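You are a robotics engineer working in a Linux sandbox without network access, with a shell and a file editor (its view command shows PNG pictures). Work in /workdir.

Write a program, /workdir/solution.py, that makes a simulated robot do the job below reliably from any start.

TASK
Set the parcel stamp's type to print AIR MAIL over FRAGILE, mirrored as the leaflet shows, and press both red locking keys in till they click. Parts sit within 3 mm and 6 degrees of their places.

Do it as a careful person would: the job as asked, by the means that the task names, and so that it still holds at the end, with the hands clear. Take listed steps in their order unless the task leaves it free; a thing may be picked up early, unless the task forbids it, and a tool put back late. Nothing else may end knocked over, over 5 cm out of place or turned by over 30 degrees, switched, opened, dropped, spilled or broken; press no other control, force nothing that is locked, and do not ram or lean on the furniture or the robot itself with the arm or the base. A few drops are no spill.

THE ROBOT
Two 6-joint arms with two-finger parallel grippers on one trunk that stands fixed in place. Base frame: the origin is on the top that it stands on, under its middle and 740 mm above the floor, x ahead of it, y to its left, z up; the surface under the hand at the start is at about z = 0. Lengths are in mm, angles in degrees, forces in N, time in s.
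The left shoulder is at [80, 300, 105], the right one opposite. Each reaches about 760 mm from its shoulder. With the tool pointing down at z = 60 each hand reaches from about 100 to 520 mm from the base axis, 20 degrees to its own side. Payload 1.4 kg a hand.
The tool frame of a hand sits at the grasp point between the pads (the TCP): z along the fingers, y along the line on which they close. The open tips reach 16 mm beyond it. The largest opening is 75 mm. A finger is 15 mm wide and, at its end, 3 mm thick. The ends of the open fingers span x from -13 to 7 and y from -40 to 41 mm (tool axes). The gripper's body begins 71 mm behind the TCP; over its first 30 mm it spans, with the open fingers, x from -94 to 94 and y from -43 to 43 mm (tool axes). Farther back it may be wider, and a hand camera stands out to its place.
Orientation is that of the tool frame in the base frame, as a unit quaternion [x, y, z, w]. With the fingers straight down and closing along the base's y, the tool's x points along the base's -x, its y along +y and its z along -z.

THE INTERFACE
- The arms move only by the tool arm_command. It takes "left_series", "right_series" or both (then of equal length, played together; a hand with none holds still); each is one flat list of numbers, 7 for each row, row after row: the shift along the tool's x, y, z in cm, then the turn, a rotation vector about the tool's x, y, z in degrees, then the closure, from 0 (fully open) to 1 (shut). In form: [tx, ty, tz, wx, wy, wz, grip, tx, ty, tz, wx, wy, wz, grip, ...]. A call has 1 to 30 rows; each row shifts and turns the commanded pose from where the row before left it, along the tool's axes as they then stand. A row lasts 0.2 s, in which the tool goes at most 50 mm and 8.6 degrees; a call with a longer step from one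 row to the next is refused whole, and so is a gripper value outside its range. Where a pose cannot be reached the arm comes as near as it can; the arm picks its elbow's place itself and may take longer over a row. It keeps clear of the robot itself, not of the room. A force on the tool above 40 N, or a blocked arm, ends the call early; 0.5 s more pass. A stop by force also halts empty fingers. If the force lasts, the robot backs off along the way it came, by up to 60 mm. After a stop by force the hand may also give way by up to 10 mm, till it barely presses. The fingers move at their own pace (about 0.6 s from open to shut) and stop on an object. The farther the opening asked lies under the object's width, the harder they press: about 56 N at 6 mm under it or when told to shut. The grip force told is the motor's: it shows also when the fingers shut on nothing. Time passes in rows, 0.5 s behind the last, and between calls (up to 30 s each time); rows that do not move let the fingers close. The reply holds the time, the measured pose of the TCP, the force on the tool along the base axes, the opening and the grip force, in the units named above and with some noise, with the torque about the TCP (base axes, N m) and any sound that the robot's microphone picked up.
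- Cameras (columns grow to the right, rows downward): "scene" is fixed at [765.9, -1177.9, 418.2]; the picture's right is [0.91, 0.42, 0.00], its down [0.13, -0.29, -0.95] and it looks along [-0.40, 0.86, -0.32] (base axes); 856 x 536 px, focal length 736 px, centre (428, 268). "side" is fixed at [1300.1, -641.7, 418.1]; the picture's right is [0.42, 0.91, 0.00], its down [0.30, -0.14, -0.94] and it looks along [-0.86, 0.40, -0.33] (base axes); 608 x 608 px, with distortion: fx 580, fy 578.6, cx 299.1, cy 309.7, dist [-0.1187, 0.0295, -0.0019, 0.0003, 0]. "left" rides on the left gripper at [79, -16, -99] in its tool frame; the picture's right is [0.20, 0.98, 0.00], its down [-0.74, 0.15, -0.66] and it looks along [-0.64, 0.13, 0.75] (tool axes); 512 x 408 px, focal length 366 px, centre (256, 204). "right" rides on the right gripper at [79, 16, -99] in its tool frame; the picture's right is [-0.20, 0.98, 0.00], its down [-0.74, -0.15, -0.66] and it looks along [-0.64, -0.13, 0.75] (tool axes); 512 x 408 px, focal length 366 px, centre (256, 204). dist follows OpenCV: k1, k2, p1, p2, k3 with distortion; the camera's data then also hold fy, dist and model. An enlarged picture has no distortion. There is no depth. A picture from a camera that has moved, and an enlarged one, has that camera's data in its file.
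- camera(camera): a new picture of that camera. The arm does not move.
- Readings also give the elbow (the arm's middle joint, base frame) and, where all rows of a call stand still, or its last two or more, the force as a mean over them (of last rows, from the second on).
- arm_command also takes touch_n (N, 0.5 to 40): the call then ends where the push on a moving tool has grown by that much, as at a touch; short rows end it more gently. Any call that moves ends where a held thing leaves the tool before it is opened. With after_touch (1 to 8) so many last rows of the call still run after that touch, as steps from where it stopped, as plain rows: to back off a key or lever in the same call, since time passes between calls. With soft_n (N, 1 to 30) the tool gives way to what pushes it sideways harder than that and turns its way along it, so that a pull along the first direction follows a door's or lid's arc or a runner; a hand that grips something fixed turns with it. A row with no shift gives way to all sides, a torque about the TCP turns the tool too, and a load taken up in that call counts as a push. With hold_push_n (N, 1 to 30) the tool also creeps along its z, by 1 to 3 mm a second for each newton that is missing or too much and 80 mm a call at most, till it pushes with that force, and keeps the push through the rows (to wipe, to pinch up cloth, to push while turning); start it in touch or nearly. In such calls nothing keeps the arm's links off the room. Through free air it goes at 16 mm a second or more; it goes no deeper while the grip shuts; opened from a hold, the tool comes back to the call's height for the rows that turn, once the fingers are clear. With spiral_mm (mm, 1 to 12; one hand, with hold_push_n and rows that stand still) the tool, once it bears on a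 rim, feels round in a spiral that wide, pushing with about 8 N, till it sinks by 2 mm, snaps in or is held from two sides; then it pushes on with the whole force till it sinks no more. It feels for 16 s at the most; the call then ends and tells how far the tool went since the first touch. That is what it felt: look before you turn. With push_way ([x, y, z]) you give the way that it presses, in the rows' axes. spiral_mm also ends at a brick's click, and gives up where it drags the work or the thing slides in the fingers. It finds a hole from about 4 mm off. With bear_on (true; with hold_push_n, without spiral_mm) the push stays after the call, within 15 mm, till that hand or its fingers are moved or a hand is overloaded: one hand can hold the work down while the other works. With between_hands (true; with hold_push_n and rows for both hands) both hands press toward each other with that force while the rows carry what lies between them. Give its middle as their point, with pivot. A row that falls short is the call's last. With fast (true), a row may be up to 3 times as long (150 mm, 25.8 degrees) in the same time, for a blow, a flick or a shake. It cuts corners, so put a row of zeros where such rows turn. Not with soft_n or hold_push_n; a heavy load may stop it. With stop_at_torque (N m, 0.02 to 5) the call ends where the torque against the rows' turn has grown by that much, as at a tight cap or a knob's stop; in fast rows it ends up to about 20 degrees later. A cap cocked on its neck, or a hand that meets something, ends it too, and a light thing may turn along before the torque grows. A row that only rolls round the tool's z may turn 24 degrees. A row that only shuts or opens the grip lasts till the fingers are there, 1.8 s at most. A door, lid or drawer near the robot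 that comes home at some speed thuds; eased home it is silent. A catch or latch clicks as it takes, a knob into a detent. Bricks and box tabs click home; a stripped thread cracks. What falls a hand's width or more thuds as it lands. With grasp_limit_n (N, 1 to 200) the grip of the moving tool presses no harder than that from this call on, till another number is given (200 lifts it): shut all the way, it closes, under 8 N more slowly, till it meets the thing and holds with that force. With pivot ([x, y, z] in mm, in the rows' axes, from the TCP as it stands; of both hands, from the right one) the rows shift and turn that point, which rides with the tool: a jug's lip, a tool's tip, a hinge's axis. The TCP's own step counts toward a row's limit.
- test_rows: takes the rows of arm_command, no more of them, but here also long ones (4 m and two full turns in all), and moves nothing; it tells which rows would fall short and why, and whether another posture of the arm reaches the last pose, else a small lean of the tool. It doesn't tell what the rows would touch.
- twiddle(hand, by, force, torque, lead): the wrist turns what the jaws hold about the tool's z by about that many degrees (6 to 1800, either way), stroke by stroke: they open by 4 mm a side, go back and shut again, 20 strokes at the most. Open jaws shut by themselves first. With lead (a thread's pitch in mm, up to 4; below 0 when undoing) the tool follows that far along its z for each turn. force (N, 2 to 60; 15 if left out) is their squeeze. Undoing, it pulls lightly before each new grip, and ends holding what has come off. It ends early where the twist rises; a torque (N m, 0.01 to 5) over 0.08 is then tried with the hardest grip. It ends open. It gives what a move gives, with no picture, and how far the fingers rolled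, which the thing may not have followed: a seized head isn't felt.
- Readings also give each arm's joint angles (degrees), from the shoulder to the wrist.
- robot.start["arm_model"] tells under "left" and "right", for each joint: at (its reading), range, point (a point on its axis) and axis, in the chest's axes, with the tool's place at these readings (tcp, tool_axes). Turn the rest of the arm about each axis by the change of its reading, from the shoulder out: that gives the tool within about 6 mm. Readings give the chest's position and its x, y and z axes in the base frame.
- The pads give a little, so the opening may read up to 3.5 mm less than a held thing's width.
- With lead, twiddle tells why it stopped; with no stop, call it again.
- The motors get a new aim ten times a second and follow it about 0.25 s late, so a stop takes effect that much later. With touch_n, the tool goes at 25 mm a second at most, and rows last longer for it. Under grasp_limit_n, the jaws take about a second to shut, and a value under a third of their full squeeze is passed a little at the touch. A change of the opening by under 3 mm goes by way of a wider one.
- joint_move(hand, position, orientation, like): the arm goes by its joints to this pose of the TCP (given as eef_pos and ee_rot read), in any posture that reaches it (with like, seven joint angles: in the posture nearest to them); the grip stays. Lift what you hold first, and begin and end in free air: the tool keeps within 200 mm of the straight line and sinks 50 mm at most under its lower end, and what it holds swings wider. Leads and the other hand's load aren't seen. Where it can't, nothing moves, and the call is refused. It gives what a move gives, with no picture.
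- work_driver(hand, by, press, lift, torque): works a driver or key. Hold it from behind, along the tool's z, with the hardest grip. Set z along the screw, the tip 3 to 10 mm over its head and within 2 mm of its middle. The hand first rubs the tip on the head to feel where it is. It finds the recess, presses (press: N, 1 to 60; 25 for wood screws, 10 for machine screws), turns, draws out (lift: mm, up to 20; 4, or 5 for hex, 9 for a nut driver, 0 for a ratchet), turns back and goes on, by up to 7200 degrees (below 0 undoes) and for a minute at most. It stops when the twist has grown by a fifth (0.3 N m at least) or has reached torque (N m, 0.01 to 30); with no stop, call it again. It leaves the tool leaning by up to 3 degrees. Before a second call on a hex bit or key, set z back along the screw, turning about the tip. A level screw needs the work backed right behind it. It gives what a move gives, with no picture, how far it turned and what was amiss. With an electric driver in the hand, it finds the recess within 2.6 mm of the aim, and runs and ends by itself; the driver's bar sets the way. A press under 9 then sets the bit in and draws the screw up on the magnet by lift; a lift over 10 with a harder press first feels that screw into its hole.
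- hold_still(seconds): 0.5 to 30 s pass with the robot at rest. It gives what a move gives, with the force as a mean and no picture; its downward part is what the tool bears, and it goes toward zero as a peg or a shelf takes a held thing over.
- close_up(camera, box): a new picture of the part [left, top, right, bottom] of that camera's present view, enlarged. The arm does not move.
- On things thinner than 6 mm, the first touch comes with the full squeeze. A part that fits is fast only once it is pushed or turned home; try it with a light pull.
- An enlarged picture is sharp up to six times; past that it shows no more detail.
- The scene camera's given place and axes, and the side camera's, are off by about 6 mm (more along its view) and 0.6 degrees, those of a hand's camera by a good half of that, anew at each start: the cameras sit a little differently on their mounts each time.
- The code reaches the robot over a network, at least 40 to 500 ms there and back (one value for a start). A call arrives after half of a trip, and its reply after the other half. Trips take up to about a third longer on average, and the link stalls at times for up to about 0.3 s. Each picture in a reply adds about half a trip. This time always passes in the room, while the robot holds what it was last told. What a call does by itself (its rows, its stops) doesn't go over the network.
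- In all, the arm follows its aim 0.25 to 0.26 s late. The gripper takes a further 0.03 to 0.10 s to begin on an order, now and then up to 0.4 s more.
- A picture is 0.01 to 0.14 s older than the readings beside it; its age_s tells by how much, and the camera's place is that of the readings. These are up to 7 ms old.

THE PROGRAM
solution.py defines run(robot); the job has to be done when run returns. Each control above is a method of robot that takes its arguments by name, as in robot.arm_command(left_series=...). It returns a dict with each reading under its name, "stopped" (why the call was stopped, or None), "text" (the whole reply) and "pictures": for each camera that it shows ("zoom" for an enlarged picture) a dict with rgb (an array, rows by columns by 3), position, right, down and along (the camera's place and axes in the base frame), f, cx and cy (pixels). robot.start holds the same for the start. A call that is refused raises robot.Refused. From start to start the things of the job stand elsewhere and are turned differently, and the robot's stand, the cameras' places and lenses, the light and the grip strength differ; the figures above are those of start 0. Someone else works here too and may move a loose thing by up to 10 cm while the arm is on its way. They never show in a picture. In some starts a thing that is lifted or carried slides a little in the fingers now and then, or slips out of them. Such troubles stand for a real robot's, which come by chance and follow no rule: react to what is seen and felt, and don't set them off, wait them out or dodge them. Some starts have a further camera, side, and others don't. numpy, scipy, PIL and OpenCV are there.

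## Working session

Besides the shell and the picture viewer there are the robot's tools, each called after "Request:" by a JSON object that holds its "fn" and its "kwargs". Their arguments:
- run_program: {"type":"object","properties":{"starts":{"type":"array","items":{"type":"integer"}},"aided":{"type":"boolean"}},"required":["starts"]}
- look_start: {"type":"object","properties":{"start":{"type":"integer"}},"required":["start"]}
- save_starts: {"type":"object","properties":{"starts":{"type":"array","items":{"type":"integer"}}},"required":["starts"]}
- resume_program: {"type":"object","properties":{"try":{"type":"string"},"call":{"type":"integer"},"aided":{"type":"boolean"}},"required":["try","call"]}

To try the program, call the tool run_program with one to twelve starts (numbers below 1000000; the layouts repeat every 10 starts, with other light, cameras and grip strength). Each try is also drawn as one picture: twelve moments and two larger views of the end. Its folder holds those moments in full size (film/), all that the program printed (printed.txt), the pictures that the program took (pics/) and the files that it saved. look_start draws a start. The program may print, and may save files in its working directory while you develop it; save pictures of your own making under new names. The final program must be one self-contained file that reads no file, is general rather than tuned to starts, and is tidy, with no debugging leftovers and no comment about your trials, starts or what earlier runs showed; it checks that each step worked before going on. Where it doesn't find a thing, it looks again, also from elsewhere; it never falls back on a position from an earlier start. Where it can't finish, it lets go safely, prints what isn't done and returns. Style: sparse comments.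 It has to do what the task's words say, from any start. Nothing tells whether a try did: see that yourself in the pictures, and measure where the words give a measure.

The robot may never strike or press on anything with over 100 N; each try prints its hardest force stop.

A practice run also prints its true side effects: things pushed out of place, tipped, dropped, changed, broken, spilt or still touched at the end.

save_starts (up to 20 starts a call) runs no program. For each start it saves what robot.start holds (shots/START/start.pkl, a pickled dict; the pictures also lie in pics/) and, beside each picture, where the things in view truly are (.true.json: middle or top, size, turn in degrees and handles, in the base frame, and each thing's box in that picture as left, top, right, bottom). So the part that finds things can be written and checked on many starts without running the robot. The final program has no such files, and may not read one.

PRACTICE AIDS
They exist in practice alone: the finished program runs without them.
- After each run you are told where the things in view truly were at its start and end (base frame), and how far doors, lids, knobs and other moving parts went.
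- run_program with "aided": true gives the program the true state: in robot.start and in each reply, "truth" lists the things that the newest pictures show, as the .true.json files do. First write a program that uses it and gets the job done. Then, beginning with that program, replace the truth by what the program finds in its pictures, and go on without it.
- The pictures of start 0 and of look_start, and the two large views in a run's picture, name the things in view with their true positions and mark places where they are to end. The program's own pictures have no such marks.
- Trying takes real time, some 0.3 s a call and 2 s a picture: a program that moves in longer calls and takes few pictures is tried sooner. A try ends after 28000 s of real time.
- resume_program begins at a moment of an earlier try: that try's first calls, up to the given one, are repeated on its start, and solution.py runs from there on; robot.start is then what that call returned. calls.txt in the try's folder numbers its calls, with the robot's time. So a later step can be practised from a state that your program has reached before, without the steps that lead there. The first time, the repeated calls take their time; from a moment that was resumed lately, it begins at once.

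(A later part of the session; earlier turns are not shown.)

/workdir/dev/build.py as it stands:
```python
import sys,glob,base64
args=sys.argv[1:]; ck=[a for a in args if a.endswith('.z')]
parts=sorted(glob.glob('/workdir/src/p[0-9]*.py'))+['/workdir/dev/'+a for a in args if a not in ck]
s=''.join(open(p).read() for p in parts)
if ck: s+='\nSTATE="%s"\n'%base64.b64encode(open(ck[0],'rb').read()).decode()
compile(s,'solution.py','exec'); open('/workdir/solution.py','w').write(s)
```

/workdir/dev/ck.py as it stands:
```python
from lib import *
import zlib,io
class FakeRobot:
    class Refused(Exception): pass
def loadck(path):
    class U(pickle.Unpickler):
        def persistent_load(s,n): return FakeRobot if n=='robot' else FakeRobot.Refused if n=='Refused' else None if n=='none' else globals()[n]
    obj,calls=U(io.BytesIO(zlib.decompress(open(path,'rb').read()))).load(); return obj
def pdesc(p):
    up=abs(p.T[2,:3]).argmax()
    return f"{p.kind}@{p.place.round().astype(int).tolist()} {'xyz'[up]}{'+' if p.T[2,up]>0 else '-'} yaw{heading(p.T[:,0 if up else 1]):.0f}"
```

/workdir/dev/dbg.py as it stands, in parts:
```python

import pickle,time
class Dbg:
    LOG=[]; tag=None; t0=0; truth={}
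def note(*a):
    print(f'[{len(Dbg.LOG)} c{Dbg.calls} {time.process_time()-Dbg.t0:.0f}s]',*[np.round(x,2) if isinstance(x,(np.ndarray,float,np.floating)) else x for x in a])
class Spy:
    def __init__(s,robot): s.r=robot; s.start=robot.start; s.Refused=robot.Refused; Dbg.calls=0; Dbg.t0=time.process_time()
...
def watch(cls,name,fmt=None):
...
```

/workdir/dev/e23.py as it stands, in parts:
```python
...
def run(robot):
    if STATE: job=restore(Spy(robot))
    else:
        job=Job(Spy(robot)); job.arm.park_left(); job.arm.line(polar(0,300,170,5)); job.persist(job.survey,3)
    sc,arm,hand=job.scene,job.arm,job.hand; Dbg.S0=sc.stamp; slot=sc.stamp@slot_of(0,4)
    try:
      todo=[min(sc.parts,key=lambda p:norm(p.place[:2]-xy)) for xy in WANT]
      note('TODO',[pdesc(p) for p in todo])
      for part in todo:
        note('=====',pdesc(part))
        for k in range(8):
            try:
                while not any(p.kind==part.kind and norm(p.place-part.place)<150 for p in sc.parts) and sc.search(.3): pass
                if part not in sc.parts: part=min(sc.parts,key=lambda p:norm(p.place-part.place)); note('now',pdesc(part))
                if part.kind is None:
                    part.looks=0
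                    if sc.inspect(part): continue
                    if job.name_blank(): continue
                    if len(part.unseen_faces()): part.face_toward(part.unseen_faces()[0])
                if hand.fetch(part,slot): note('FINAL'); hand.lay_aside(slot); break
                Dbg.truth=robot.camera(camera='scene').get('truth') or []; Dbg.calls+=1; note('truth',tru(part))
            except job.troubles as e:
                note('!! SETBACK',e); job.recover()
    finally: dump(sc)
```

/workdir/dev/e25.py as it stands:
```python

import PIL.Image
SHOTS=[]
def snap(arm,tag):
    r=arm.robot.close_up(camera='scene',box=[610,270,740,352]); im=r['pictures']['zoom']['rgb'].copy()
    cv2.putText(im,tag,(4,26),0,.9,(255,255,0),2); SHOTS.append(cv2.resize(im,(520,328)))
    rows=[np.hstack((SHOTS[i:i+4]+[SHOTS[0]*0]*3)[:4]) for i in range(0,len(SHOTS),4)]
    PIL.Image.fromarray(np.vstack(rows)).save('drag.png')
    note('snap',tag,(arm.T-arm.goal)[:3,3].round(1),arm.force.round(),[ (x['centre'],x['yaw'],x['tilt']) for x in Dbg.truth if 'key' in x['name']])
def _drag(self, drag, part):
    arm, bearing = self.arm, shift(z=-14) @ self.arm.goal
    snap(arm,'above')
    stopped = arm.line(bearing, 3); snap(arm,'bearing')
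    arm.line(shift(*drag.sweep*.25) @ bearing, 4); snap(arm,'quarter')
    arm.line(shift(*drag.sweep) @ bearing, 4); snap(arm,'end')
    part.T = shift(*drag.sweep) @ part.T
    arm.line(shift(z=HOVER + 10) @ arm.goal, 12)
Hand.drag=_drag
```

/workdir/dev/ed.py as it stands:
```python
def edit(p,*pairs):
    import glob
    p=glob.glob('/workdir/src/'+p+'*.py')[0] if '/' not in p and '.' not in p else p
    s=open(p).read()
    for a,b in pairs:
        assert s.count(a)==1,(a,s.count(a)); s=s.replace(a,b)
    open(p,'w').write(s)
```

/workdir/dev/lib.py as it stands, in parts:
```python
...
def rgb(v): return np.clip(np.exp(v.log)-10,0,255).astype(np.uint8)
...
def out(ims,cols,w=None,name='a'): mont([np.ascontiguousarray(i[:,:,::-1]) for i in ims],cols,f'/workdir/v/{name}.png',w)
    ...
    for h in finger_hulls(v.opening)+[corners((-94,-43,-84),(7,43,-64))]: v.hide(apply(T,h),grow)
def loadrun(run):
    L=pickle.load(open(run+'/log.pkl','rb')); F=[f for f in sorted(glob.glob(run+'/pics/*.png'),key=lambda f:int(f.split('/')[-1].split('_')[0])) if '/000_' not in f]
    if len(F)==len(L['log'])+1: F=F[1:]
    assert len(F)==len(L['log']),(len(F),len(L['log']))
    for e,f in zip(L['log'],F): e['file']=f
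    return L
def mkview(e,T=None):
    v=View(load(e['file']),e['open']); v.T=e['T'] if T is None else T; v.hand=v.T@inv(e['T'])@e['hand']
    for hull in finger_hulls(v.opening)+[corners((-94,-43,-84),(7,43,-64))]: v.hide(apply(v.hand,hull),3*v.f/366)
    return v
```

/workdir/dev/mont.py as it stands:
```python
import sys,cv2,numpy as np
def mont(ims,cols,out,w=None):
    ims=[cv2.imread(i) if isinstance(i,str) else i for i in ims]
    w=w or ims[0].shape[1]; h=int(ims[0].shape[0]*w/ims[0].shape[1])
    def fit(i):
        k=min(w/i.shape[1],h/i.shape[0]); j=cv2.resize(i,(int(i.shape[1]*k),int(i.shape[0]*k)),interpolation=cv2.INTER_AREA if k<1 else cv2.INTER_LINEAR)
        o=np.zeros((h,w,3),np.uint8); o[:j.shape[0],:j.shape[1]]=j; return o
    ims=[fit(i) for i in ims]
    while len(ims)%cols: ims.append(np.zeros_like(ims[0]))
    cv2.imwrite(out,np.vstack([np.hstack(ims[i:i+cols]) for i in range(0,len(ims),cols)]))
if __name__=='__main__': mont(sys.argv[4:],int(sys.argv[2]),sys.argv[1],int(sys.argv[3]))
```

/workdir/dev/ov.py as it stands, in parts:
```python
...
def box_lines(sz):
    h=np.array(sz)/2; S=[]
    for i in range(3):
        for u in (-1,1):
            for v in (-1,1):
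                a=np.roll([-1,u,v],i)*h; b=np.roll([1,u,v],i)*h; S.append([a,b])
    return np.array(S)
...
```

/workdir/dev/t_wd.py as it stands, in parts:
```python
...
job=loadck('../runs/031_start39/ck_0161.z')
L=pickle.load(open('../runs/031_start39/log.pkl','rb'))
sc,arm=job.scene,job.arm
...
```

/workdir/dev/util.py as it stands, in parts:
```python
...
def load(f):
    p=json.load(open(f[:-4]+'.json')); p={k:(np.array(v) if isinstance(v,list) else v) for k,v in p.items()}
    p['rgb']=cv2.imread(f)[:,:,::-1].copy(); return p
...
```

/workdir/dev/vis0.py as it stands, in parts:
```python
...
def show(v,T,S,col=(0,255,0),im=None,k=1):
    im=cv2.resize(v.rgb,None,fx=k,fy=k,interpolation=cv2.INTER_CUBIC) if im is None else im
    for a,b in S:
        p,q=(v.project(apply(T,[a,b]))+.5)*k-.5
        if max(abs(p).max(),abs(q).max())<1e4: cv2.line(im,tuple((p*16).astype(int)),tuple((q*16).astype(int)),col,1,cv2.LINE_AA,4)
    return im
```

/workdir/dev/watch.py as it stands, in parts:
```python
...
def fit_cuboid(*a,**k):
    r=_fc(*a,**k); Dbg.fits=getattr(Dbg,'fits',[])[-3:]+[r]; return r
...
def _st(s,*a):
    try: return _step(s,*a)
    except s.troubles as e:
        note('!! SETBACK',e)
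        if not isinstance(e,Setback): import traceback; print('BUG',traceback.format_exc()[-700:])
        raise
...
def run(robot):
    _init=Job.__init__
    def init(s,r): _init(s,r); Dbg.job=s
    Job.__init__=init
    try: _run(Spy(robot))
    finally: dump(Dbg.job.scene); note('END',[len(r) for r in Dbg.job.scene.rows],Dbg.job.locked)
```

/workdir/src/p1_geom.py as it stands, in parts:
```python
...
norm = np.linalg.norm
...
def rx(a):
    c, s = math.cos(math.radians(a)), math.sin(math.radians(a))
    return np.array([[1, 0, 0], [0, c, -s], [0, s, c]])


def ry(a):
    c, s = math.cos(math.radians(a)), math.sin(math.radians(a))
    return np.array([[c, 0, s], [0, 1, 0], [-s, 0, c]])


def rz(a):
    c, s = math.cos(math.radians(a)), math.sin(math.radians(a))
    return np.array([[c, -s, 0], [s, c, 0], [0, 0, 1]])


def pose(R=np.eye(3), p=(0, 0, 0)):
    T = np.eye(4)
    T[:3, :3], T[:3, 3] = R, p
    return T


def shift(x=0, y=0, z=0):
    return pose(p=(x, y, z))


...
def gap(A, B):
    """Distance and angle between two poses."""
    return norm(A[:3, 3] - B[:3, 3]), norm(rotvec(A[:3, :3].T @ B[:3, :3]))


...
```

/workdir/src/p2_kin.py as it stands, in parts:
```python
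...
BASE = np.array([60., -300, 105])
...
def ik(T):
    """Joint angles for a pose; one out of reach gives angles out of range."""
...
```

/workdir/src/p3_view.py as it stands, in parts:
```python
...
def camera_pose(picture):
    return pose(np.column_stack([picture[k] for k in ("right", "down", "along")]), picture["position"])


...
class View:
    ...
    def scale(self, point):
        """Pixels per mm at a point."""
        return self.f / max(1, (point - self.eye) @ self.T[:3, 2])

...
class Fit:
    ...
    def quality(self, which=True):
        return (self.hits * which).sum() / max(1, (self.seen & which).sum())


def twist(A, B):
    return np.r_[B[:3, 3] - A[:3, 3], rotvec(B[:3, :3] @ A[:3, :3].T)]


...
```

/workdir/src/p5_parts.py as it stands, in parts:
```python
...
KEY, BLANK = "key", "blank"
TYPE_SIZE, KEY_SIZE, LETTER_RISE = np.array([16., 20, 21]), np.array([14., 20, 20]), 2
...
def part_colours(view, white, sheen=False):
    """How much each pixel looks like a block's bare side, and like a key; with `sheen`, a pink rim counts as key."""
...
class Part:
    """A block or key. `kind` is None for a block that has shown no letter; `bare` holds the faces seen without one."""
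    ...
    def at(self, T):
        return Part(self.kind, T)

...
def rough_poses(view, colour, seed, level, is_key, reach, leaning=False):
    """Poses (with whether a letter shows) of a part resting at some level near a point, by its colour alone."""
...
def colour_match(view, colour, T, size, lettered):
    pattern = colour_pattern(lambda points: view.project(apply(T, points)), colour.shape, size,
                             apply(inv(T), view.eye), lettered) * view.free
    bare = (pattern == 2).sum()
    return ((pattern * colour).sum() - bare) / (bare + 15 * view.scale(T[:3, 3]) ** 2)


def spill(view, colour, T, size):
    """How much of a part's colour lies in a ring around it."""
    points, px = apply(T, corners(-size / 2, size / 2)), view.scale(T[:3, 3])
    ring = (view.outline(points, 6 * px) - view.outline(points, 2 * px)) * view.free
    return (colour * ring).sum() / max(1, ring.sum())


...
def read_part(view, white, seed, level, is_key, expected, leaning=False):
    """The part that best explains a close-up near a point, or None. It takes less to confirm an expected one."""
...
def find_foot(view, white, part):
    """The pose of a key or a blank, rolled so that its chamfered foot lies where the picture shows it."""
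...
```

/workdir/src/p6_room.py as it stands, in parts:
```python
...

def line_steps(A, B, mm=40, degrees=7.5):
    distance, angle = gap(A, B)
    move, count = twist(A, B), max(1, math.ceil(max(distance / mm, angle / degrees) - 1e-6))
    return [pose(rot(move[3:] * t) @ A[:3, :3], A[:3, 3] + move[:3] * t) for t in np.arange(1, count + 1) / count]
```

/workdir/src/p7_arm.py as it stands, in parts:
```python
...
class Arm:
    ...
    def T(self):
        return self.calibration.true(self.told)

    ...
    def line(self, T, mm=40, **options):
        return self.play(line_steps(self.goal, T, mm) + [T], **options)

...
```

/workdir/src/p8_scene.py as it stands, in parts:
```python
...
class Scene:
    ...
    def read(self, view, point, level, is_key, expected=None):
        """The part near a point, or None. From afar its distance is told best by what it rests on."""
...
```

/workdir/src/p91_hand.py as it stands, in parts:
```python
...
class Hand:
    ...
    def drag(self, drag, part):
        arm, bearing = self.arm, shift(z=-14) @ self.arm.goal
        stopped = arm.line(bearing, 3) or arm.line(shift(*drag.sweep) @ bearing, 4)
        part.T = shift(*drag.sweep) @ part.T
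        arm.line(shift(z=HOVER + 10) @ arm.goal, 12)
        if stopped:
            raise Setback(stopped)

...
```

```bash
cd /workdir/dev; python3 - <<'E'
from ed import edit
edit('p6',('''def line_steps(A, B, mm=40, degrees=7.5):
    distance, angle = gap(A, B)
    move, count = twist(A, B), max(1, math.ceil(max(distance / mm, angle / degrees) - 1e-6))
''','''def line_steps(A, B, mm=40, degrees=7.5):
    """Poses from A to B, one to a row. An elbow that is nearly straight must go slowly, or the arm swings."""
    (distance, angle), elbow = gap(A, B), (ik(A)[2], ik(B)[2])
    rows = distance / mm, angle / degrees, abs(elbow[0] - elbow[1]) / max(.7, (min(elbow) - 24) / 6)
    move, count = twist(A, B), max(1, math.ceil(max(rows) - 1e-6))
'''))
edit('p91',('''        stopped = arm.line(bearing, 3) or arm.line(shift(*drag.sweep) @ bearing, 4)
''','''        stopped = arm.line(bearing, 2) or arm.line(shift(*drag.sweep) @ bearing, 2.5)
'''))
s=open('e25.py').read()
s=s.replace("arm.line(bearing, 3)","arm.line(bearing, 2)").replace("@ bearing, 4)","@ bearing, 2.5)")
open('e25.py','w').write(s)
E
grep -n "line_steps" ../src/*.py; sed -i "s/                note('!! SETBACK',e); job.recover()/                note('!! SETBACK',e); job.recover()\n                if 'reach' in str(e): break/" e23.py; python3 build.py dbg.py watch.py e23.py e25.py ../runs/041_start52/ck_0149.z
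```

```text
../src/p6_room.py:87:def line_steps(A, B, mm=40, degrees=7.5):
../src/p7_arm.py:57:        aims = [step for A, B in zip([self.aim] + aims, aims) for step in line_steps(A, B, 49, 8.5)]
../src/p7_arm.py:69:        return self.play(line_steps(self.goal, T, mm) + [T], **options)
```

Request:
{"fn": "resume_program", "kwargs": {"try": "041_start52", "call": 149}}

```text
start 52: the program ran to its end; ended at 641 s after 185 calls; force stops 0; side effects: none; picture: runs/048_start52/film.png
truly, at the start (base frame, mm): letter a type block middle [349.0, 30.0, 12.0], turned 157.0 degrees; letter a type block middle [334.0, -106.0, 12.0], turned 34.0 degrees; letter a type block middle [137.0, -168.0, 12.0], turned -65.0 degrees; letter i type block middle [267.0, -306.0, 12.0], turned -128.0 degrees; letter i type block middle [278.0, -172.0, 12.0], turned 158.0 degrees; letter i type block middle [364.0, -364.0, 12.0], turned 33.0 degrees; letter r type block middle [763.0, -520.0, 12.0], turned 51.0 degrees; letter r type block middle [428.0, -580.0, 12.0], turned -161.0 degrees; blank type block middle [369.0, -578.0, 11.0], turned -72.0 degrees; letter m type block middle [589.0, -278.0, 12.0], turned -148.0 degrees; letter l type block middle [312.0, -397.0, 12.0], turned 35.0 degrees; letter l type block middle [545.0, -291.0, 12.0], turned -41.0 degrees; letter f type block middle [463.0, -92.0, 12.0], turned -50.0 degrees; letter g type block middle [473.0, -187.0, 12.0], turned -91.0 degrees; letter e type block middle [128.0, 12.0, 12.0], turned -47.0 degrees; locking key middle [494.0, -360.0, 10.0], turned -108.0 degrees
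truly, at the end (base frame, mm): letter a type block middle [349.0, 30.0, 12.0], turned 157.0 degrees; letter a type block middle [334.0, -106.0, 12.0], turned 34.0 degrees; letter a type block middle [137.0, -168.0, 12.0], turned -65.0 degrees; letter i type block middle [267.0, -306.0, 12.0], turned -128.0 degrees; letter i type block middle [278.0, -172.0, 12.0], turned 158.0 degrees; letter i type block middle [364.0, -364.0, 12.0], turned 33.0 degrees; letter r type block middle [763.0, -520.0, 12.0], turned 51.0 degrees; letter r type block middle [428.0, -580.0, 12.0], turned -161.0 degrees; blank type block middle [369.0, -578.0, 11.0], turned -72.0 degrees; letter m type block middle [589.0, -278.0, 12.0], turned -148.0 degrees; letter l type block middle [312.0, -397.0, 12.0], turned 35.0 degrees; letter l type block middle [545.0, -291.0, 12.0], turned -41.0 degrees; letter f type block middle [463.0, -92.0, 12.0], turned -50.0 degrees; letter g type block middle [473.0, -187.0, 12.0], turned -91.0 degrees; locking key middle [494.0, -360.0, 10.0], turned -108.0 degrees; locking key middle [318.0, -479.0, 7.0], turned 57.0 degrees
37 116s] snap quarter [ 6.2  2.8 13.4] [ 9. -0.  1.] []
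[15 c239 117s] snap end [ 6.3  3.4 12.4] [ 8. -0.  2.] []
[15 c241 117s] truth None
[15 c242 125s] plan key rank2 final=False b-0.83 p51>51 o42 e2.0 look9 LOOSE skew16 [  2.  63.  44.  28. 117.  32.] [-99.  99.]
[16 c246 125s] reread True key@[718, -334, 8] x- yaw-55 0.8
[17 c248 133s] plan key rank2 final=False b-0.91 p51>51 o42 e1.9 look9 LOOSE skew17 [  2.  64.  40.  30. 116.  32.] [-99.  99.]
[18 c252 133s] reread True key@[719, -339, 8] x- yaw-51 0.9
[18 c257 133s] lose key@[719, -339, 8] x- yaw-51
[18 c257 133s] !! SETBACK the fingers missed the part
[18 c258 133s] recover None
[20 c262 133s] now key@[723, -319, 7] x- yaw133
[20 c263 142s] plan key rank2 final=False b-0.88 p51>51 o42 e2.0 look9 LOOSE skew17 [  2.  64.  42.  27. 112.  27.] [-99.  99.]
[21 c267 142s] reread True key@[725, -316, 8] x- yaw134 0.9
[22 c269 149s] plan key rank2 final=False b-0.83 p51>51 o42 e2.0 look9 LOOSE skew15 [  3.  64.  41.  28. 112.  27.] [-121.   70.]
[23 c273 149s] reread True key@[723, -317, 9] x- yaw136 2.1
[23 c277 149s] check_hold 0 19.1 [ 6.  -0.  14.1] [-90.   0.   0.]
[23 c279 149s] check_hold 0 19.1 [ 6.  -0.  14.1] [-89.   1.   0.]
[23 c282 149s] put_down key@[605, -244, 7] x- yaw134
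[23 c283 149s] truth None
[23 c284 150s] plan key rank1 final=False b0.00 p46>31 o36 e2.0 look9
[24 c287 150s] reread True key@[606, -244, 6] x- yaw144 -0.6
[25 c288 151s] reread True M@[611, -282, 9] z+ yaw-149 -1.3
[26 c290 151s] plan key rank1 final=False b0.00 p38>25 o36 e2.0 look9
[27 c293 151s] reread True key@[607, -246, 7] x- yaw143 -0.3
[28 c294 152s] reread True M@[610, -282, 10] z+ yaw-148 -0.2
[29 c296 152s] plan key rank1 final=False b0.00 p38>25 o36 e2.0 look9
[30 c299 152s] reread True key@[607, -247, 6] x- yaw143 -0.6
[31 c304 152s] check_hold 1.68 18.8 [-3.3  0.1 20.4] [-90.  -0.   0.]
[32 c307 153s] check_hold 1.51 18.8 [-3.1  0.1 20.2] [-77.  13.   0.]
[32 c310 153s] put_down key@[386, -464, 7] x- yaw-157
[32 c311 153s] truth None
[32 c312 153s] plan key rank0 final=False b0.86 p36>-33 o36 e1.8 look9
[33 c315 153s] reread True key@[390, -470, 3] x- yaw26 -4.4
[35 c318 154s] plan key rank1 final=False b0.00 p25>25 o36 e2.0 look9
[36 c321 155s] reread True key@[387, -465, 6] x- yaw20 -1.1
[37 c327 155s] check_hold 1.09 18.8 [-0.6  0.2 19.5] [-90.  -0.  -1.]
[38 c330 155s] check_hold 1.29 18.8 [-0.7  0.5 19.7] [-90.   0.  -1.]
[38 c333 155s] put_down key@[335, -487, 7] x- yaw-34
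[38 c334 155s] truth None
```

```bash
cd /workdir/runs/048_start52; head -42 printed.txt | cut -c1-170
```

```text
[0 c149 0s] TODO ['key@[809, -281, 14] y+ yaw-71']
[0 c149 0s] ===== key@[809, -281, 14] y+ yaw-71
[0 c150 2s] plan key rank3 final=False b0.50 p80>80 o45 e1.1 look75 DRAG -135 L60 turn14 [ -7.  81.  31. -11.  68.  78.]
[1 c153 3s] reread True key@[816, -280, 10] z+ yaw33 0.0
[1 c153 3s] examine True key@[816, -280, 10] z+ yaw33
[1 c154 22s] plan key rank4 final=False b-0.00 p79>79 o55 e1.0 look9 DRAG -135 L60 turn13 [-6. 82. 29. -9. 69. 71.]
[2 c159 40s] plan key rank4 final=False b-0.00 p79>79 o55 e1.0 look9 DRAG -135 L60 turn13 [-6. 82. 29. -9. 69. 71.]
[2 c165 40s] snap above [0.8 1.1 2.6] [-14.   1.   2.] []
[2 c167 40s] snap bearing [ 1.8  0.7 10.4] [-1.  1.  4.] []
[2 c169 40s] snap quarter [ 2.3  4.4 11.7] [ 7. -0.  1.] []
[2 c171 41s] snap end [ 0.5  2.1 -0.6] [ 7. -0. -2.] []
[2 c173 41s] truth None
[2 c174 42s] plan key rank2 final=False b-2.08 p59>59 o33 e1.2 look30 LOOSE skew37 [-2. 68. 40. 13. 98. 37.] [-106.   28.]
[3 c178 42s] reread False key@[774, -323, 10] z+ yaw33 0.0
[3 c178 42s] lose key@[774, -323, 10] z+ yaw33
[4 c179 42s] !! SETBACK the part is not where it was
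[4 c180 42s] recover None
[6 c184 43s] now key@[806, -287, 7] x- yaw126
[6 c185 46s] plan key rank3 final=False b0.00 p74>74 o45 e0.6 look110 DRAG -120 L60 turn14 [-6. 79. 30. -2. 69. 64.]
[7 c188 47s] reread True key@[809, -284, 7] x- yaw126 0.0
[7 c188 47s] examine True key@[809, -284, 7] x- yaw126
[7 c189 66s] plan key rank4 final=False b0.16 p74>74 o39 e0.9 look9 DRAG -150 L60 turn12 [-6. 81. 28. -2. 72. 71.]
[8 c195 84s] plan key rank4 final=False b0.16 p74>74 o39 e0.9 look9 DRAG -150 L60 turn12 [-6. 81. 28. -2. 72. 71.]
[8 c201 84s] snap above [0.4 1.4 3.4] [-11.   2.   1.] []
[8 c203 85s] snap bearing [ 2.3  1.7 12.5] [-4.  0.  4.] []
[8 c205 86s] snap quarter [ 2.9  2.8 12.7] [9. 0. 2.] []
[8 c207 87s] snap end [ 2.2  2.  12.8] [10. -1. -1.] []
[8 c209 87s] truth None
[8 c210 91s] plan key rank2 final=False b-1.84 p55>55 o35 e0.9 look30 LOOSE skew34 [-1. 67. 40. 19. 98. 30.] [-106.   28.]
[9 c214 91s] reread True key@[769, -313, 7] x- yaw126 0.0
[10 c216 100s] plan key rank3 final=False b1.00 p68>68 o70 e1.9 look9 DRAG -165 L60 turn14 [-8. 70. 41.  2. 71. 62.]
[11 c220 100s] reread True key@[766, -312, 7] x- yaw-53 -0.2
[12 c222 106s] plan key rank3 final=False b1.00 p62>62 o45 e2.0 look20 DRAG -165 L60 turn4 [-7. 67. 46.  5. 82. 77.]
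[13 c225 106s] reread True key@[765, -311, 8] x- yaw-53 1.2
[14 c227 113s] plan key rank3 final=False b1.00 p62>62 o45 e2.0 look30 DRAG -150 L60 turn4 [-6. 67. 47.  5. 82. 77.]
[15 c230 113s] reread True key@[766, -311, 7] x- yaw-53 0.0
[15 c233 114s] snap above [-2.   1.6  1.9] [-8.  1.  1.] []
[15 c235 115s] snap bearing [ 2.3  1.1 12.4] [-9.  0.  3.] []
[15 c237 116s] snap quarter [ 6.2  2.8 13.4] [ 9. -0.  1.] []
[15 c239 117s] snap end [ 6.3  3.4 12.4] [ 8. -0.  2.] []
[15 c241 117s] truth None
[15 c242 125s] plan key rank2 final=False b-0.83 p51>51 o42 e2.0 look9 LOOSE skew16 [  2.  63.  44.  28. 117.  32.] [-99.  99.]
```

View /workdir/runs/048_start52/drag.png

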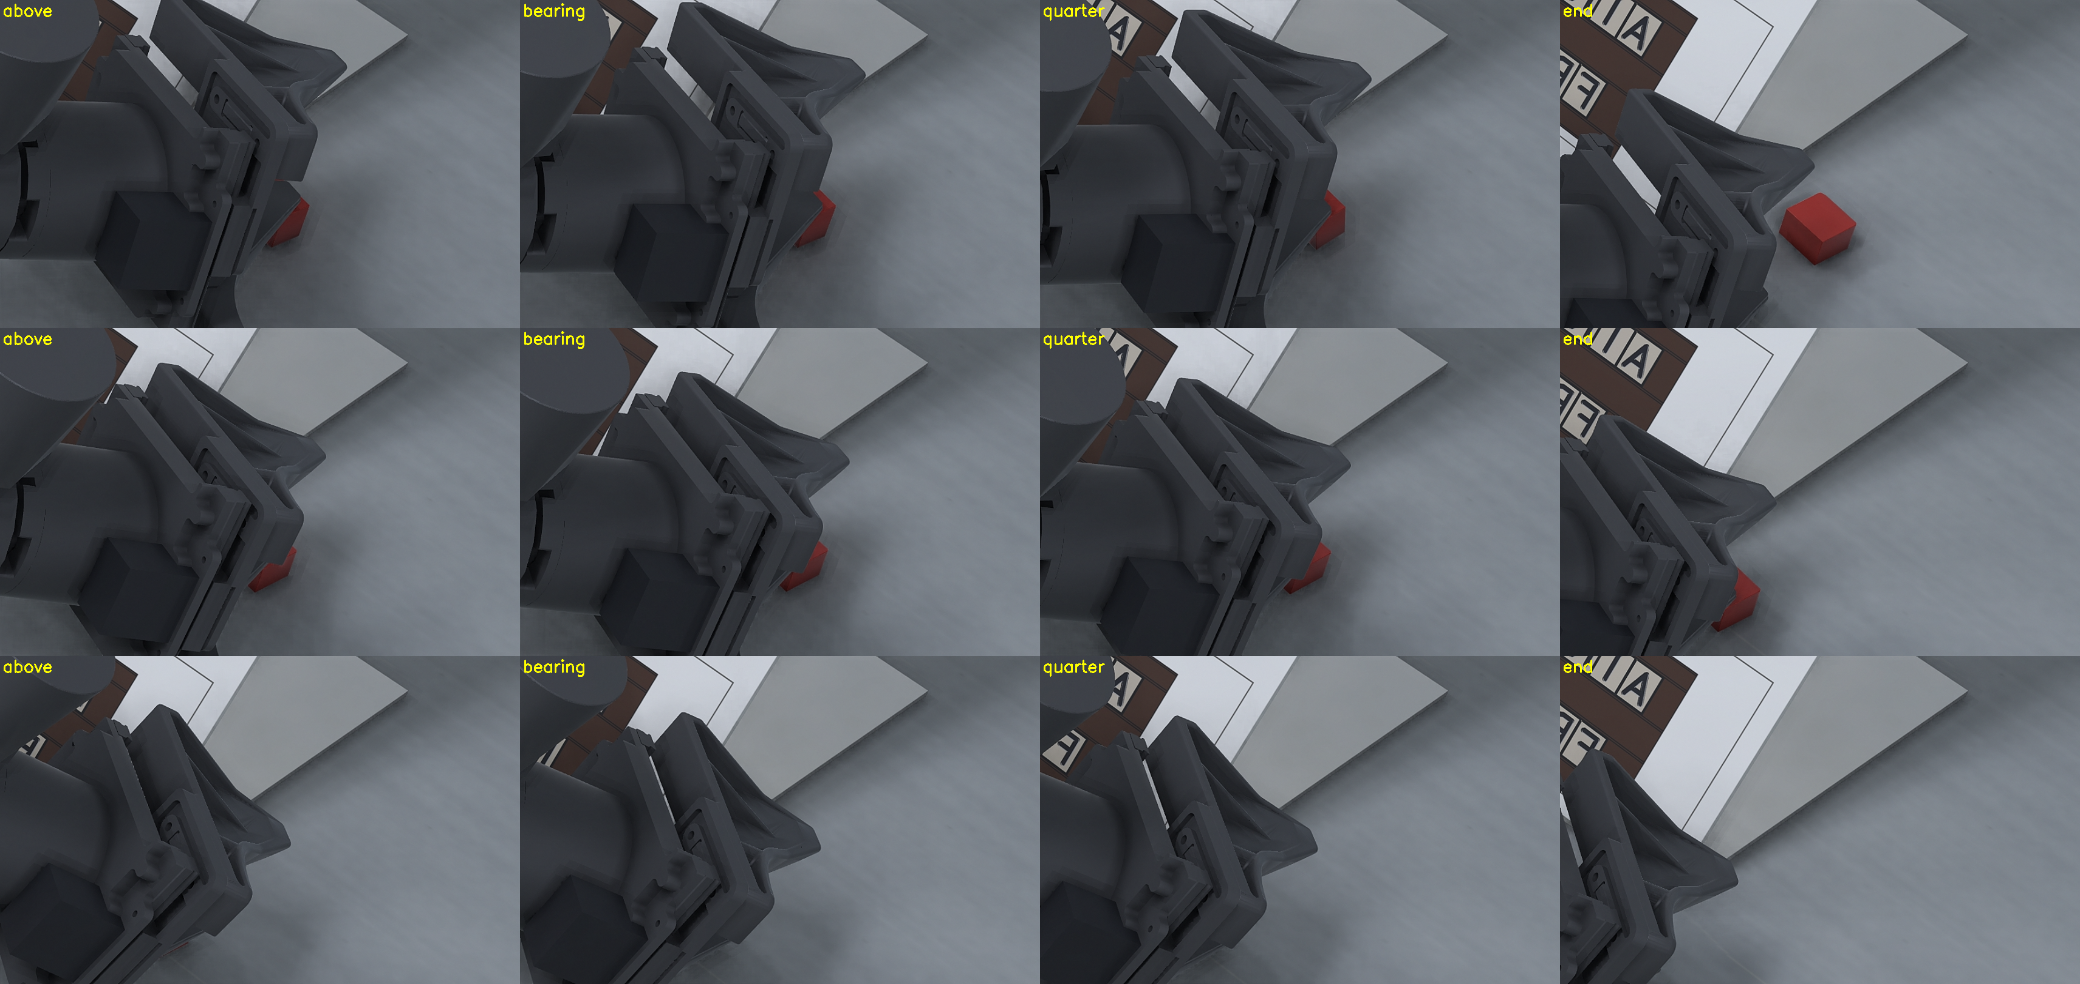

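```bash
cd /workdir/dev; export OMP_NUM_THREADS=1; cat t_rr.py; ls ../runs/048_start52/pics/*.png | wc -l; ls ../runs/048_start52/pics/*.png | tail -12
```

```text
from ck import *
L=loadrun('../runs/'+sys.argv[1]); ims=[]
seed=np.array(eval(sys.argv[3]),float); is_key=int(sys.argv[4])
for i in eval(sys.argv[2]):
    v=mkview(L['log'][i-1]); colour=part_colours(v,L['white'])[is_key]; size=size_of(KEY if is_key else None)
    print(i,'eye',v.eye); im=None
    for T,let in rough_poses(v,colour,seed,max(0,seed[2]-10),is_key,12):
        fit=fit_cuboid(v,colour,T,size,let)
        print('  ',T[:3,3],fit.T[:3,3],let,round(fit.quality(),2),round(colour_match(v,colour,fit.T,size,let),2),round(fit.seen.mean(),2),round(spill(v,colour,fit.T,size),2))
        im=show(v,fit.T,box_lines(size),im=im)
    ims.append(rgb(v) if im is None else im)
out(ims,4,470,'b')
57
../runs/048_start52/pics/338_right.png
../runs/048_start52/pics/342_zoom.png
../runs/048_start52/pics/347_zoom.png
../runs/048_start52/pics/350_zoom.png
../runs/048_start52/pics/354_scene.png
../runs/048_start52/pics/358_zoom.png
../runs/048_start52/pics/359_right.png
../runs/048_start52/pics/360_zoom.png
../runs/048_start52/pics/364_zoom.png
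../runs/048_start52/pics/370_zoom.png
../runs/048_start52/pics/373_zoom.png
../runs/048_start52/pics/377_scene.png
```

```bash
cd /workdir/dev; export OMP_NUM_THREADS=1; python3 - <<'E'
from ck import *
run='../runs/048_start52'
L=pickle.load(open(run+'/log.pkl','rb')); F=[f for f in sorted(glob.glob(run+'/pics/*.png'),key=lambda f:int(f.split('/')[-1].split('_')[0])) if 'scene' not in f and json.load(open(f[:-3]+'json')).get('camera','')!='scene']
F=[f for f in F if abs(np.array(load(f)['position'])[2])<400 or 1]
P=[np.array(load(f)['position']) for f in F]
ims=[]
for i in (15,18,30,31,33,35,36,37,38):
    e=L['log'][i-1]; e['file']=F[int(np.argmin([norm(p-e['told'][:3,3])+ 1e-3*abs(int(f.split('/')[-1].split('_')[0])-e['call']-40) for p,f in zip(P,F)]))]
    v=mkview(e); im=rgb(v).copy(); c=part_colours(v,L['white'],True)[1]
    cs,_=cv2.findContours((c>.5).astype(np.uint8),cv2.RETR_LIST,cv2.CHAIN_APPROX_NONE); cv2.drawContours(im,cs,-1,(0,255,0),1)
    cv2.putText(im,str(i),(4,22),0,.8,(255,255,0),2); ims.append(im)
out(ims,3,500)
E
```

```text
(no output)
```

View /workdir/v/a.png

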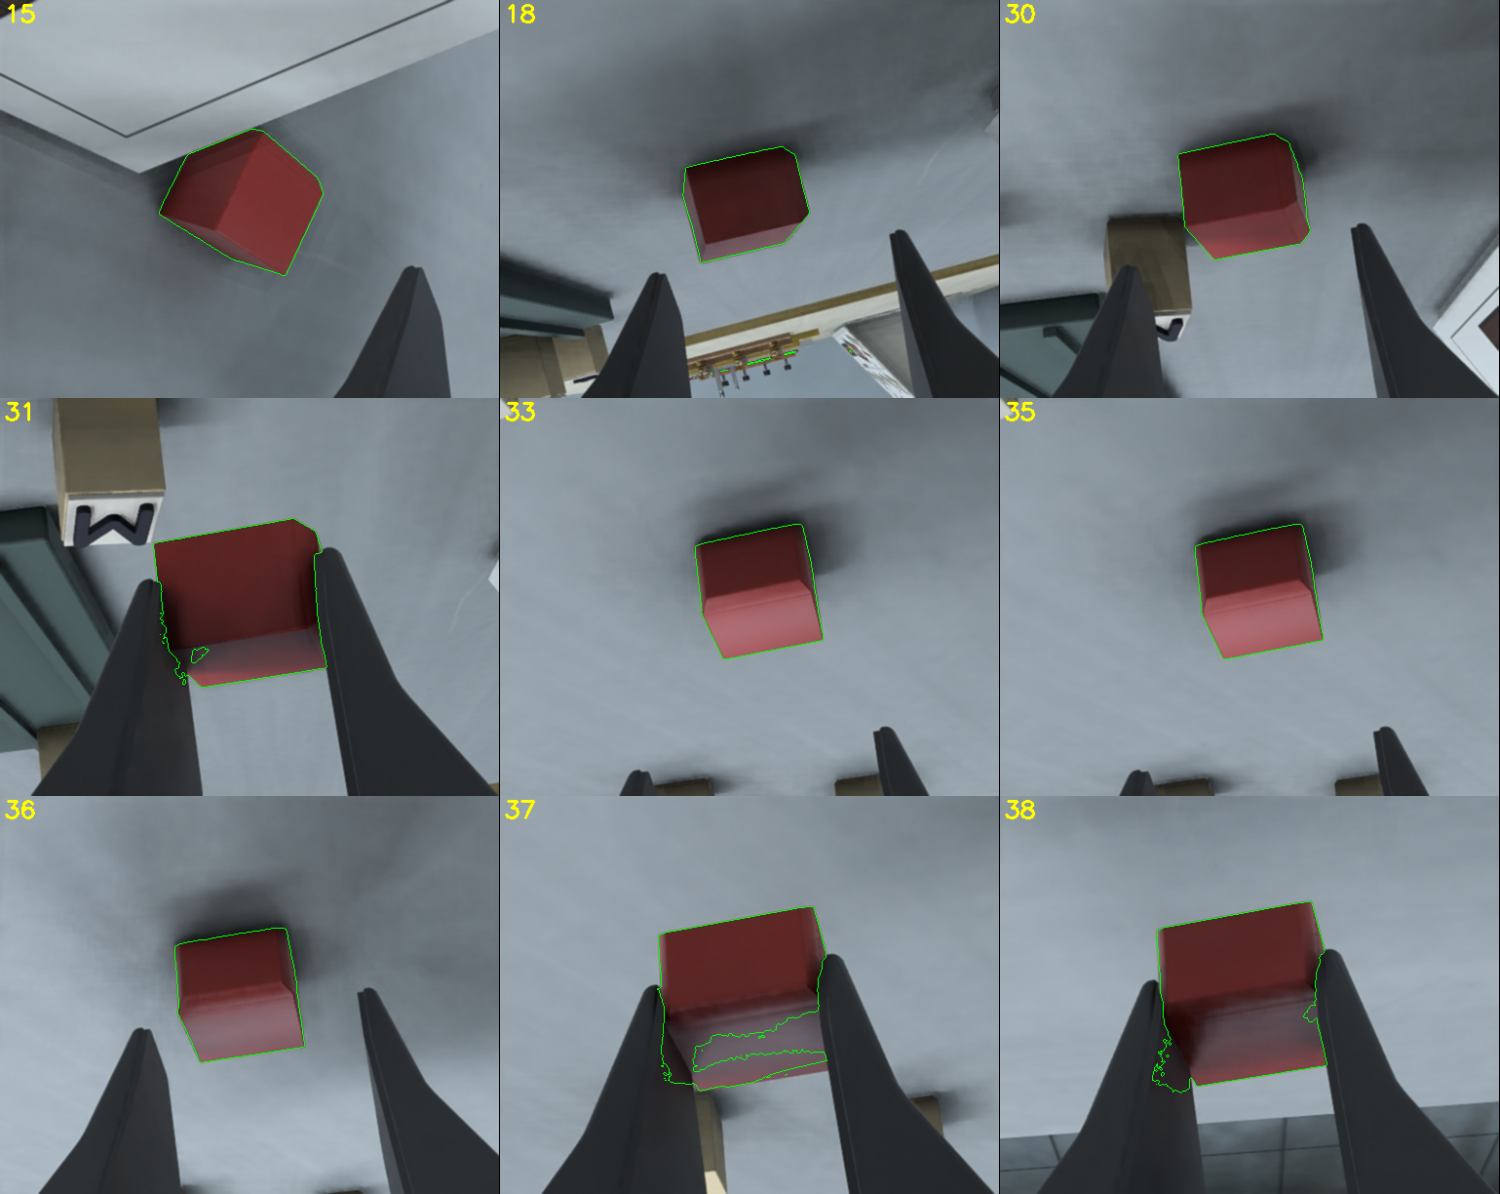

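```bash
cd /workdir/dev; export OMP_NUM_THREADS=1; cat > t_x.py <<'E'
from ck import *
run='../runs/048_start52'
L=pickle.load(open(run+'/log.pkl','rb')); F=[f for f in sorted(glob.glob(run+'/pics/*.png'),key=lambda f:int(f.split('/')[-1].split('_')[0])) if 'scene' not in f]
P=[np.array(load(f)['position']) for f in F]
ims=[]
for i,seed in ((16,(718,-334,7)),(18,(719,-339,7)),(24,(606,-244,7)),(30,(607,-247,7)),(33,(386,-464,7)),(36,(387,-465,7))):
    e=L['log'][i-1]; e['file']=F[int(np.argmin([norm(p-e['told'][:3,3])+ 1e-3*abs(int(f.split('/')[-1].split('_')[0])-e['call']-40) for p,f in zip(P,F)]))]
    v=mkview(e); p=read_part(v,L['white'],np.array(seed,float),0,True,True); a=pdesc(p)
    p.T=find_foot(v,L['white'],p); col=part_colours(v,L['white'],True)[1]
    f=fit_cuboid(v,col,p.T,KEY_SIZE,False); print(i,a,pdesc(p),p.T[:3,2].round(1),pdesc(p.at(f.T)),f.quality().round(2))
    for r in (0,90,180,270):
        f=fit_cuboid(v,col,p.T@pose(rx(r)),KEY_SIZE,False); print('     ',r,pdesc(p.at(f.T)),f.quality().round(2))
    ims.append(show(v,f.T,box_lines(KEY_SIZE),(255,255,0),show(v,p.T,box_lines(KEY_SIZE))))
out(ims,3,500)
E
python3 t_x.py
```

```text
16 key@[718, -334, 8] x- yaw125 key@[718, -334, 8] x- yaw-55 [-0.8 -0.6 -0. ] key@[718, -335, 8] x- yaw-55 0.95
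      0 key@[718, -335, 8] x- yaw-55 0.95
      90 key@[718, -335, 8] x- yaw-145 0.68
      180 key@[718, -334, 8] x- yaw126 0.83
      270 key@[720, -336, 6] x- yaw33 0.77
18 key@[718, -338, 8] x- yaw118 key@[718, -338, 8] x- yaw118 [ 0.9  0.5 -0. ] key@[718, -337, 9] x- yaw125 0.66
      0 key@[718, -337, 9] x- yaw125 0.66
      90 key@[717, -336, 9] x- yaw35 0.77
      180 key@[719, -338, 8] x- yaw-56 0.94
      270 key@[719, -338, 9] x- yaw-145 0.79
24 key@[607, -244, 6] x- yaw144 key@[607, -244, 6] x- yaw-36 [-0.6 -0.8 -0. ] key@[607, -244, 6] x- yaw-35 0.97
      0 key@[607, -244, 6] x- yaw-35 0.97
      90 key@[605, -241, 8] x- yaw-127 0.59
      180 key@[606, -243, 7] x- yaw143 0.6
      270 key@[603, -239, 8] x- yaw53 0.64
30 key@[607, -247, 6] x- yaw143 key@[607, -247, 6] x- yaw143 [ 0.6  0.8 -0. ] key@[607, -247, 6] x- yaw143 0.7
      0 key@[607, -247, 6] x- yaw143 0.7
      90 key@[603, -242, 8] x- yaw55 0.71
      180 key@[607, -246, 7] x- yaw-35 0.96
      270 key@[605, -244, 8] x- yaw-125 0.68
33 key@[388, -463, 7] x- yaw111 key@[388, -463, 7] x- yaw21 [ 0.4 -0.9 -0. ] key@[388, -463, 6] x- yaw22 0.92
      0 key@[388, -463, 6] x- yaw22 0.92
      90 key@[388, -465, 6] x- yaw-69 0.74
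      180 key@[388, -464, 7] x- yaw-158 0.89
      270 key@[388, -463, 7] x- yaw111 0.69
36 key@[387, -465, 6] x- yaw110 key@[387, -465, 6] x- yaw110 [ 0.9  0.3 -0. ] key@[387, -464, 6] x- yaw110 0.71
      0 key@[387, -464, 6] x- yaw110 0.71
      90 key@[387, -465, 6] x- yaw22 0.89
      180 key@[387, -466, 5] x- yaw-69 0.76
      270 key@[387, -466, 6] x- yaw-158 0.81
```

```bash
cd /workdir/dev; export OMP_NUM_THREADS=1; python3 - <<'E'
from ed import edit
edit('p5',('''    colour, px = cv2.GaussianBlur(part_colours(view, white)[part.kind == KEY], (0, 0), 1.5), view.scale(part.place)
''','''    colour = cv2.GaussianBlur(part_colours(view, white, part.bottom < 30)[part.kind == KEY], (0, 0), 1.5)
    px = view.scale(part.place)
'''))
E
sed -i "s/-e\['call'\]-40/-e['call']-43/; s/(33,(386,-464,7)),/(33,(386,-464,7)),(35,(386,-464,7)),/; /for r in (0,90/,+1d" t_x.py; python3 t_x.py
```

```text
16 key@[720, -337, 7] x- yaw125 key@[720, -337, 7] x- yaw125 [0.8 0.6 0. ] key@[720, -337, 7] x- yaw125 0.82
18 key@[718, -338, 8] x- yaw118 key@[718, -338, 8] x- yaw-62 [-0.9 -0.5  0. ] key@[719, -338, 8] x- yaw-56 0.94
24 key@[607, -244, 6] x- yaw144 key@[607, -244, 6] x- yaw-36 [-0.6 -0.8 -0. ] key@[607, -244, 6] x- yaw-35 0.97
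30 key@[607, -247, 6] x- yaw143 key@[607, -247, 6] x- yaw-37 [-0.6 -0.8  0. ] key@[607, -246, 7] x- yaw-35 0.96
33 key@[388, -463, 7] x- yaw111 key@[388, -463, 7] x- yaw21 [ 0.4 -0.9 -0. ] key@[388, -463, 6] x- yaw22 0.92Traceback (most recent call last):
  File "/workdir/dev/t_x.py", line 8, in <module>
    v=mkview(e); p=read_part(v,L['white'],np.array(seed,float),0,True,True); a=pdesc(p)
                                                                               ~~~~~^^^
  File "/workdir/dev/ck.py", line 10, in pdesc
    up=abs(p.T[2,:3]).argmax()
           ^^^
AttributeError: 'NoneType' object has no attribute 'T'
```

```bash
cd /workdir/dev; export OMP_NUM_THREADS=1; python3 - <<'E'
from ed import edit
edit('/workdir/dev/lib.py',("""if '/000_' not in f]
    if len(F)==len(L['log'])+1: F=F[1:]
""","""if '/000_' not in f and '_scene' not in f and abs(norm(load(f)['position'])-0)>0 and not fixedcam(f)]
    if len(F)==len(L['log'])+1: F=F[1:]
"""),("def loadrun(run):","def fixedcam(f):\n    p=np.array(load(f)['position']); return norm(p-BASE)>860 or p[2]>520\ndef loadrun(run):"))
E
cat > t_x.py <<'E'
from ck import *
L=loadrun('../runs/048_start52')
ims=[]
for i,seed in ((15,(766,-311,7)),(16,(718,-334,7)),(18,(719,-339,7)),(24,(606,-244,7)),(30,(607,-247,7)),(33,(386,-464,7)),(35,(386,-464,7)),(36,(387,-465,7))):
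    e=L['log'][i-1]; v=mkview(e); p=read_part(v,L['white'],np.array(seed,float),0,True,True)
    if not p: print(i,None,e['file']); ims.append(rgb(v)); continue
    a=pdesc(p)
    p.T=find_foot(v,L['white'],p); col=part_colours(v,L['white'],True)[1]
    f=fit_cuboid(v,col,p.T,KEY_SIZE,False); print(i,e['file'][-12:],a,pdesc(p),p.T[:3,2].round(1),pdesc(p.at(f.T)),f.quality().round(2))
    ims.append(show(v,f.T,box_lines(KEY_SIZE),(255,255,0),show(v,p.T,box_lines(KEY_SIZE))))
out(ims,3,500)
E
python3 t_x.py
```

```text
15 269_zoom.png key@[766, -311, 7] x- yaw127 key@[766, -311, 7] x- yaw127 [0.8 0.6 0. ] key@[766, -311, 7] x- yaw127 0.82
16 286_zoom.png key@[718, -334, 8] x- yaw125 key@[718, -334, 8] x- yaw-55 [-0.8 -0.6 -0. ] key@[718, -335, 8] x- yaw-55 0.95
18 293_zoom.png key@[718, -338, 8] x- yaw118 key@[718, -338, 8] x- yaw-62 [-0.9 -0.5  0. ] key@[719, -338, 8] x- yaw-56 0.94
24 330_zoom.png key@[607, -244, 6] x- yaw144 key@[607, -244, 6] x- yaw-36 [-0.6 -0.8 -0. ] key@[607, -244, 6] x- yaw-35 0.97
30 342_zoom.png key@[607, -247, 6] x- yaw143 key@[607, -247, 6] x- yaw-37 [-0.6 -0.8  0. ] key@[607, -246, 7] x- yaw-35 0.96
33 358_zoom.png key@[388, -463, 7] x- yaw111 key@[388, -463, 7] x- yaw21 [ 0.4 -0.9 -0. ] key@[388, -463, 6] x- yaw22 0.92
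35 None ../runs/048_start52/pics/360_zoom.png
36 364_zoom.png key@[387, -465, 6] x- yaw110 key@[387, -465, 6] x- yaw20 [ 0.3 -0.9 -0. ] key@[387, -465, 6] x- yaw22 0.89
```

```bash
cd /workdir/dev; export OMP_NUM_THREADS=1; cat > t_y.py <<'E'
from ck import *
L=loadrun('../runs/048_start52'); ims=[]
for i in (33,35):
  v=mkview(L['log'][i-1]); colour=part_colours(v,L['white'],True)[1]; size=KEY_SIZE; im=None
  for seed in ((386,-464,7),(386.4,-463.6,7),(385.6,-464.3,7)):
    print(i,seed,v.eye); seed=np.array(seed,float)
    for T,let in rough_poses(v,colour,seed,0,1,12):
        fit=fit_cuboid(v,colour,T,size,let)
        print('  ',pdesc(Part(KEY,T)),pdesc(Part(KEY,fit.T)),round(fit.quality(),2),round(colour_match(v,colour,fit.T,size,let),2),round(fit.seen.mean(),2),round(spill(v,colour,fit.T,size),2))
        im=show(v,fit.T,box_lines(size),im=im)
  ims.append(rgb(v) if im is None else im)
out(ims,2)
E
python3 t_y.py
```

```text
33 (386, -464, 7) [ 343.67 -315.13  100.34]
   key@[388, -463, 7] x- yaw112 key@[388, -463, 7] x- yaw111 0.67 0.87 1.0 0.0
   key@[386, -458, 10] z+ yaw105 key@[387, -460, 10] z+ yaw112 0.5 0.66 1.0 0.0
   key@[386, -457, 10] z+ yaw38 key@[385, -455, 10] z+ yaw38 0.32 0.52 1.0 0.0
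   key@[387, -463, 7] x- yaw172 key@[387, -462, 7] x- yaw173 0.17 0.56 1.0 0.0
33 (386.4, -463.6, 7) [ 343.67 -315.13  100.34]
   key@[387, -462, 7] x- yaw112 key@[388, -463, 7] x- yaw111 0.66 0.87 1.0 0.0
   key@[385, -457, 10] z+ yaw105 key@[387, -461, 6] z+ yaw112 0.51 0.68 1.0 0.0
   key@[386, -457, 10] z+ yaw38 key@[385, -455, 10] z+ yaw38 0.31 0.52 1.0 0.0
   key@[387, -462, 7] x- yaw172 key@[388, -462, 7] x- yaw177 0.22 0.59 1.0 0.0
33 (385.6, -464.3, 7) [ 343.67 -315.13  100.34]
   key@[387, -463, 7] x- yaw105 key@[388, -463, 7] x- yaw111 0.65 0.87 1.0 0.0
   key@[386, -459, 10] z+ yaw105 key@[387, -460, 10] z+ yaw112 0.5 0.66 1.0 0.0
   key@[386, -457, 10] z+ yaw38 key@[385, -455, 11] z+ yaw38 0.32 0.52 1.0 0.0
   key@[388, -463, 7] x- yaw135 key@[390, -468, 4] x- yaw116 0.6 0.91 1.0 0.0
35 (386, -464, 7) [ 343.68 -315.13  100.34]
35 (386.4, -463.6, 7) [ 343.68 -315.13  100.34]
35 (385.6, -464.3, 7) [ 343.68 -315.13  100.34]
```

```bash
cd /workdir/dev; export OMP_NUM_THREADS=1; python3 - <<'E'
from ed import edit
edit('p5',('''    colour = cv2.GaussianBlur(part_colours(view, white, part.bottom < 30)[part.kind == KEY], (0, 0), 1.5)
    px = view.scale(part.place)
''','''    colour, px = part_colours(view, white, part.bottom < 30)[part.kind == KEY], view.scale(part.place)
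'''),
('near=max(.7, .15 * px), colour=colour)','near=max(.7, .15 * px), colour=cv2.GaussianBlur(colour, (0, 0), 1.5))'),
('''    return max([part.T] + [part.T @ pose(rx(roll)) for roll in (90, 180, 270)], key=merit)
''','''    best = max([part.T] + [part.T @ pose(rx(roll)) for roll in (90, 180, 270)], key=merit)
    return fit_cuboid(view, colour, best, part.size, False).T
'''))
E
python3 - <<'E'
from ck import *
L=loadrun('../runs/048_start52'); v=mkview(L['log'][32])
for yaw in (26,116,206):
    p=Part(KEY,pose(rz(yaw+90)@ry(90),(390,-470,3))); p.T=find_foot(v,L['white'],p); print(pdesc(p))
E
python3 build.py dbg.py watch.py
```

```text
key@[388, -463, 6] x- yaw22
key@[388, -463, 6] x- yaw22
key@[388, -463, 6] x- yaw22
```

```bash
cd /workdir/dev; python3 - <<'E'
from ed import edit
edit('/workdir/dev/dbg.py',("else x for x in a])\n","else x for x in a],file=NOTES,flush=True)\n"),("import pickle,time\n","import pickle,time\nNOTES=open('notes.txt','w')\n"))
edit('/workdir/dev/watch.py',("print('BUG',traceback.format_exc()[-700:])","note('BUG',traceback.format_exc()[-700:])"),
("note('END',[len(r) for r in Dbg.job.scene.rows],Dbg.job.locked)","note('END'); print('END',[len(r) for r in Dbg.job.scene.rows],Dbg.job.locked,'clicks',Dbg.job.arm.clicks,'setbacks',open('notes.txt').read().count('SETBACK'))"))
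E
python3 build.py dbg.py watch.py; cd /tmp; python3 -c "exec(open('/workdir/solution.py').read()); note('x',1.2345)"; cat notes.txt; nproc
```

```text
2Traceback (most recent call last):
  File "<string>", line 1, in <module>
    exec(open('/workdir/solution.py').read()); note('x',1.2345)
                                               ~~~~^^^^^^^^^^^^
  File "<string>", line 2287, in note
AttributeError: type object 'Dbg' has no attribute 'calls'
```

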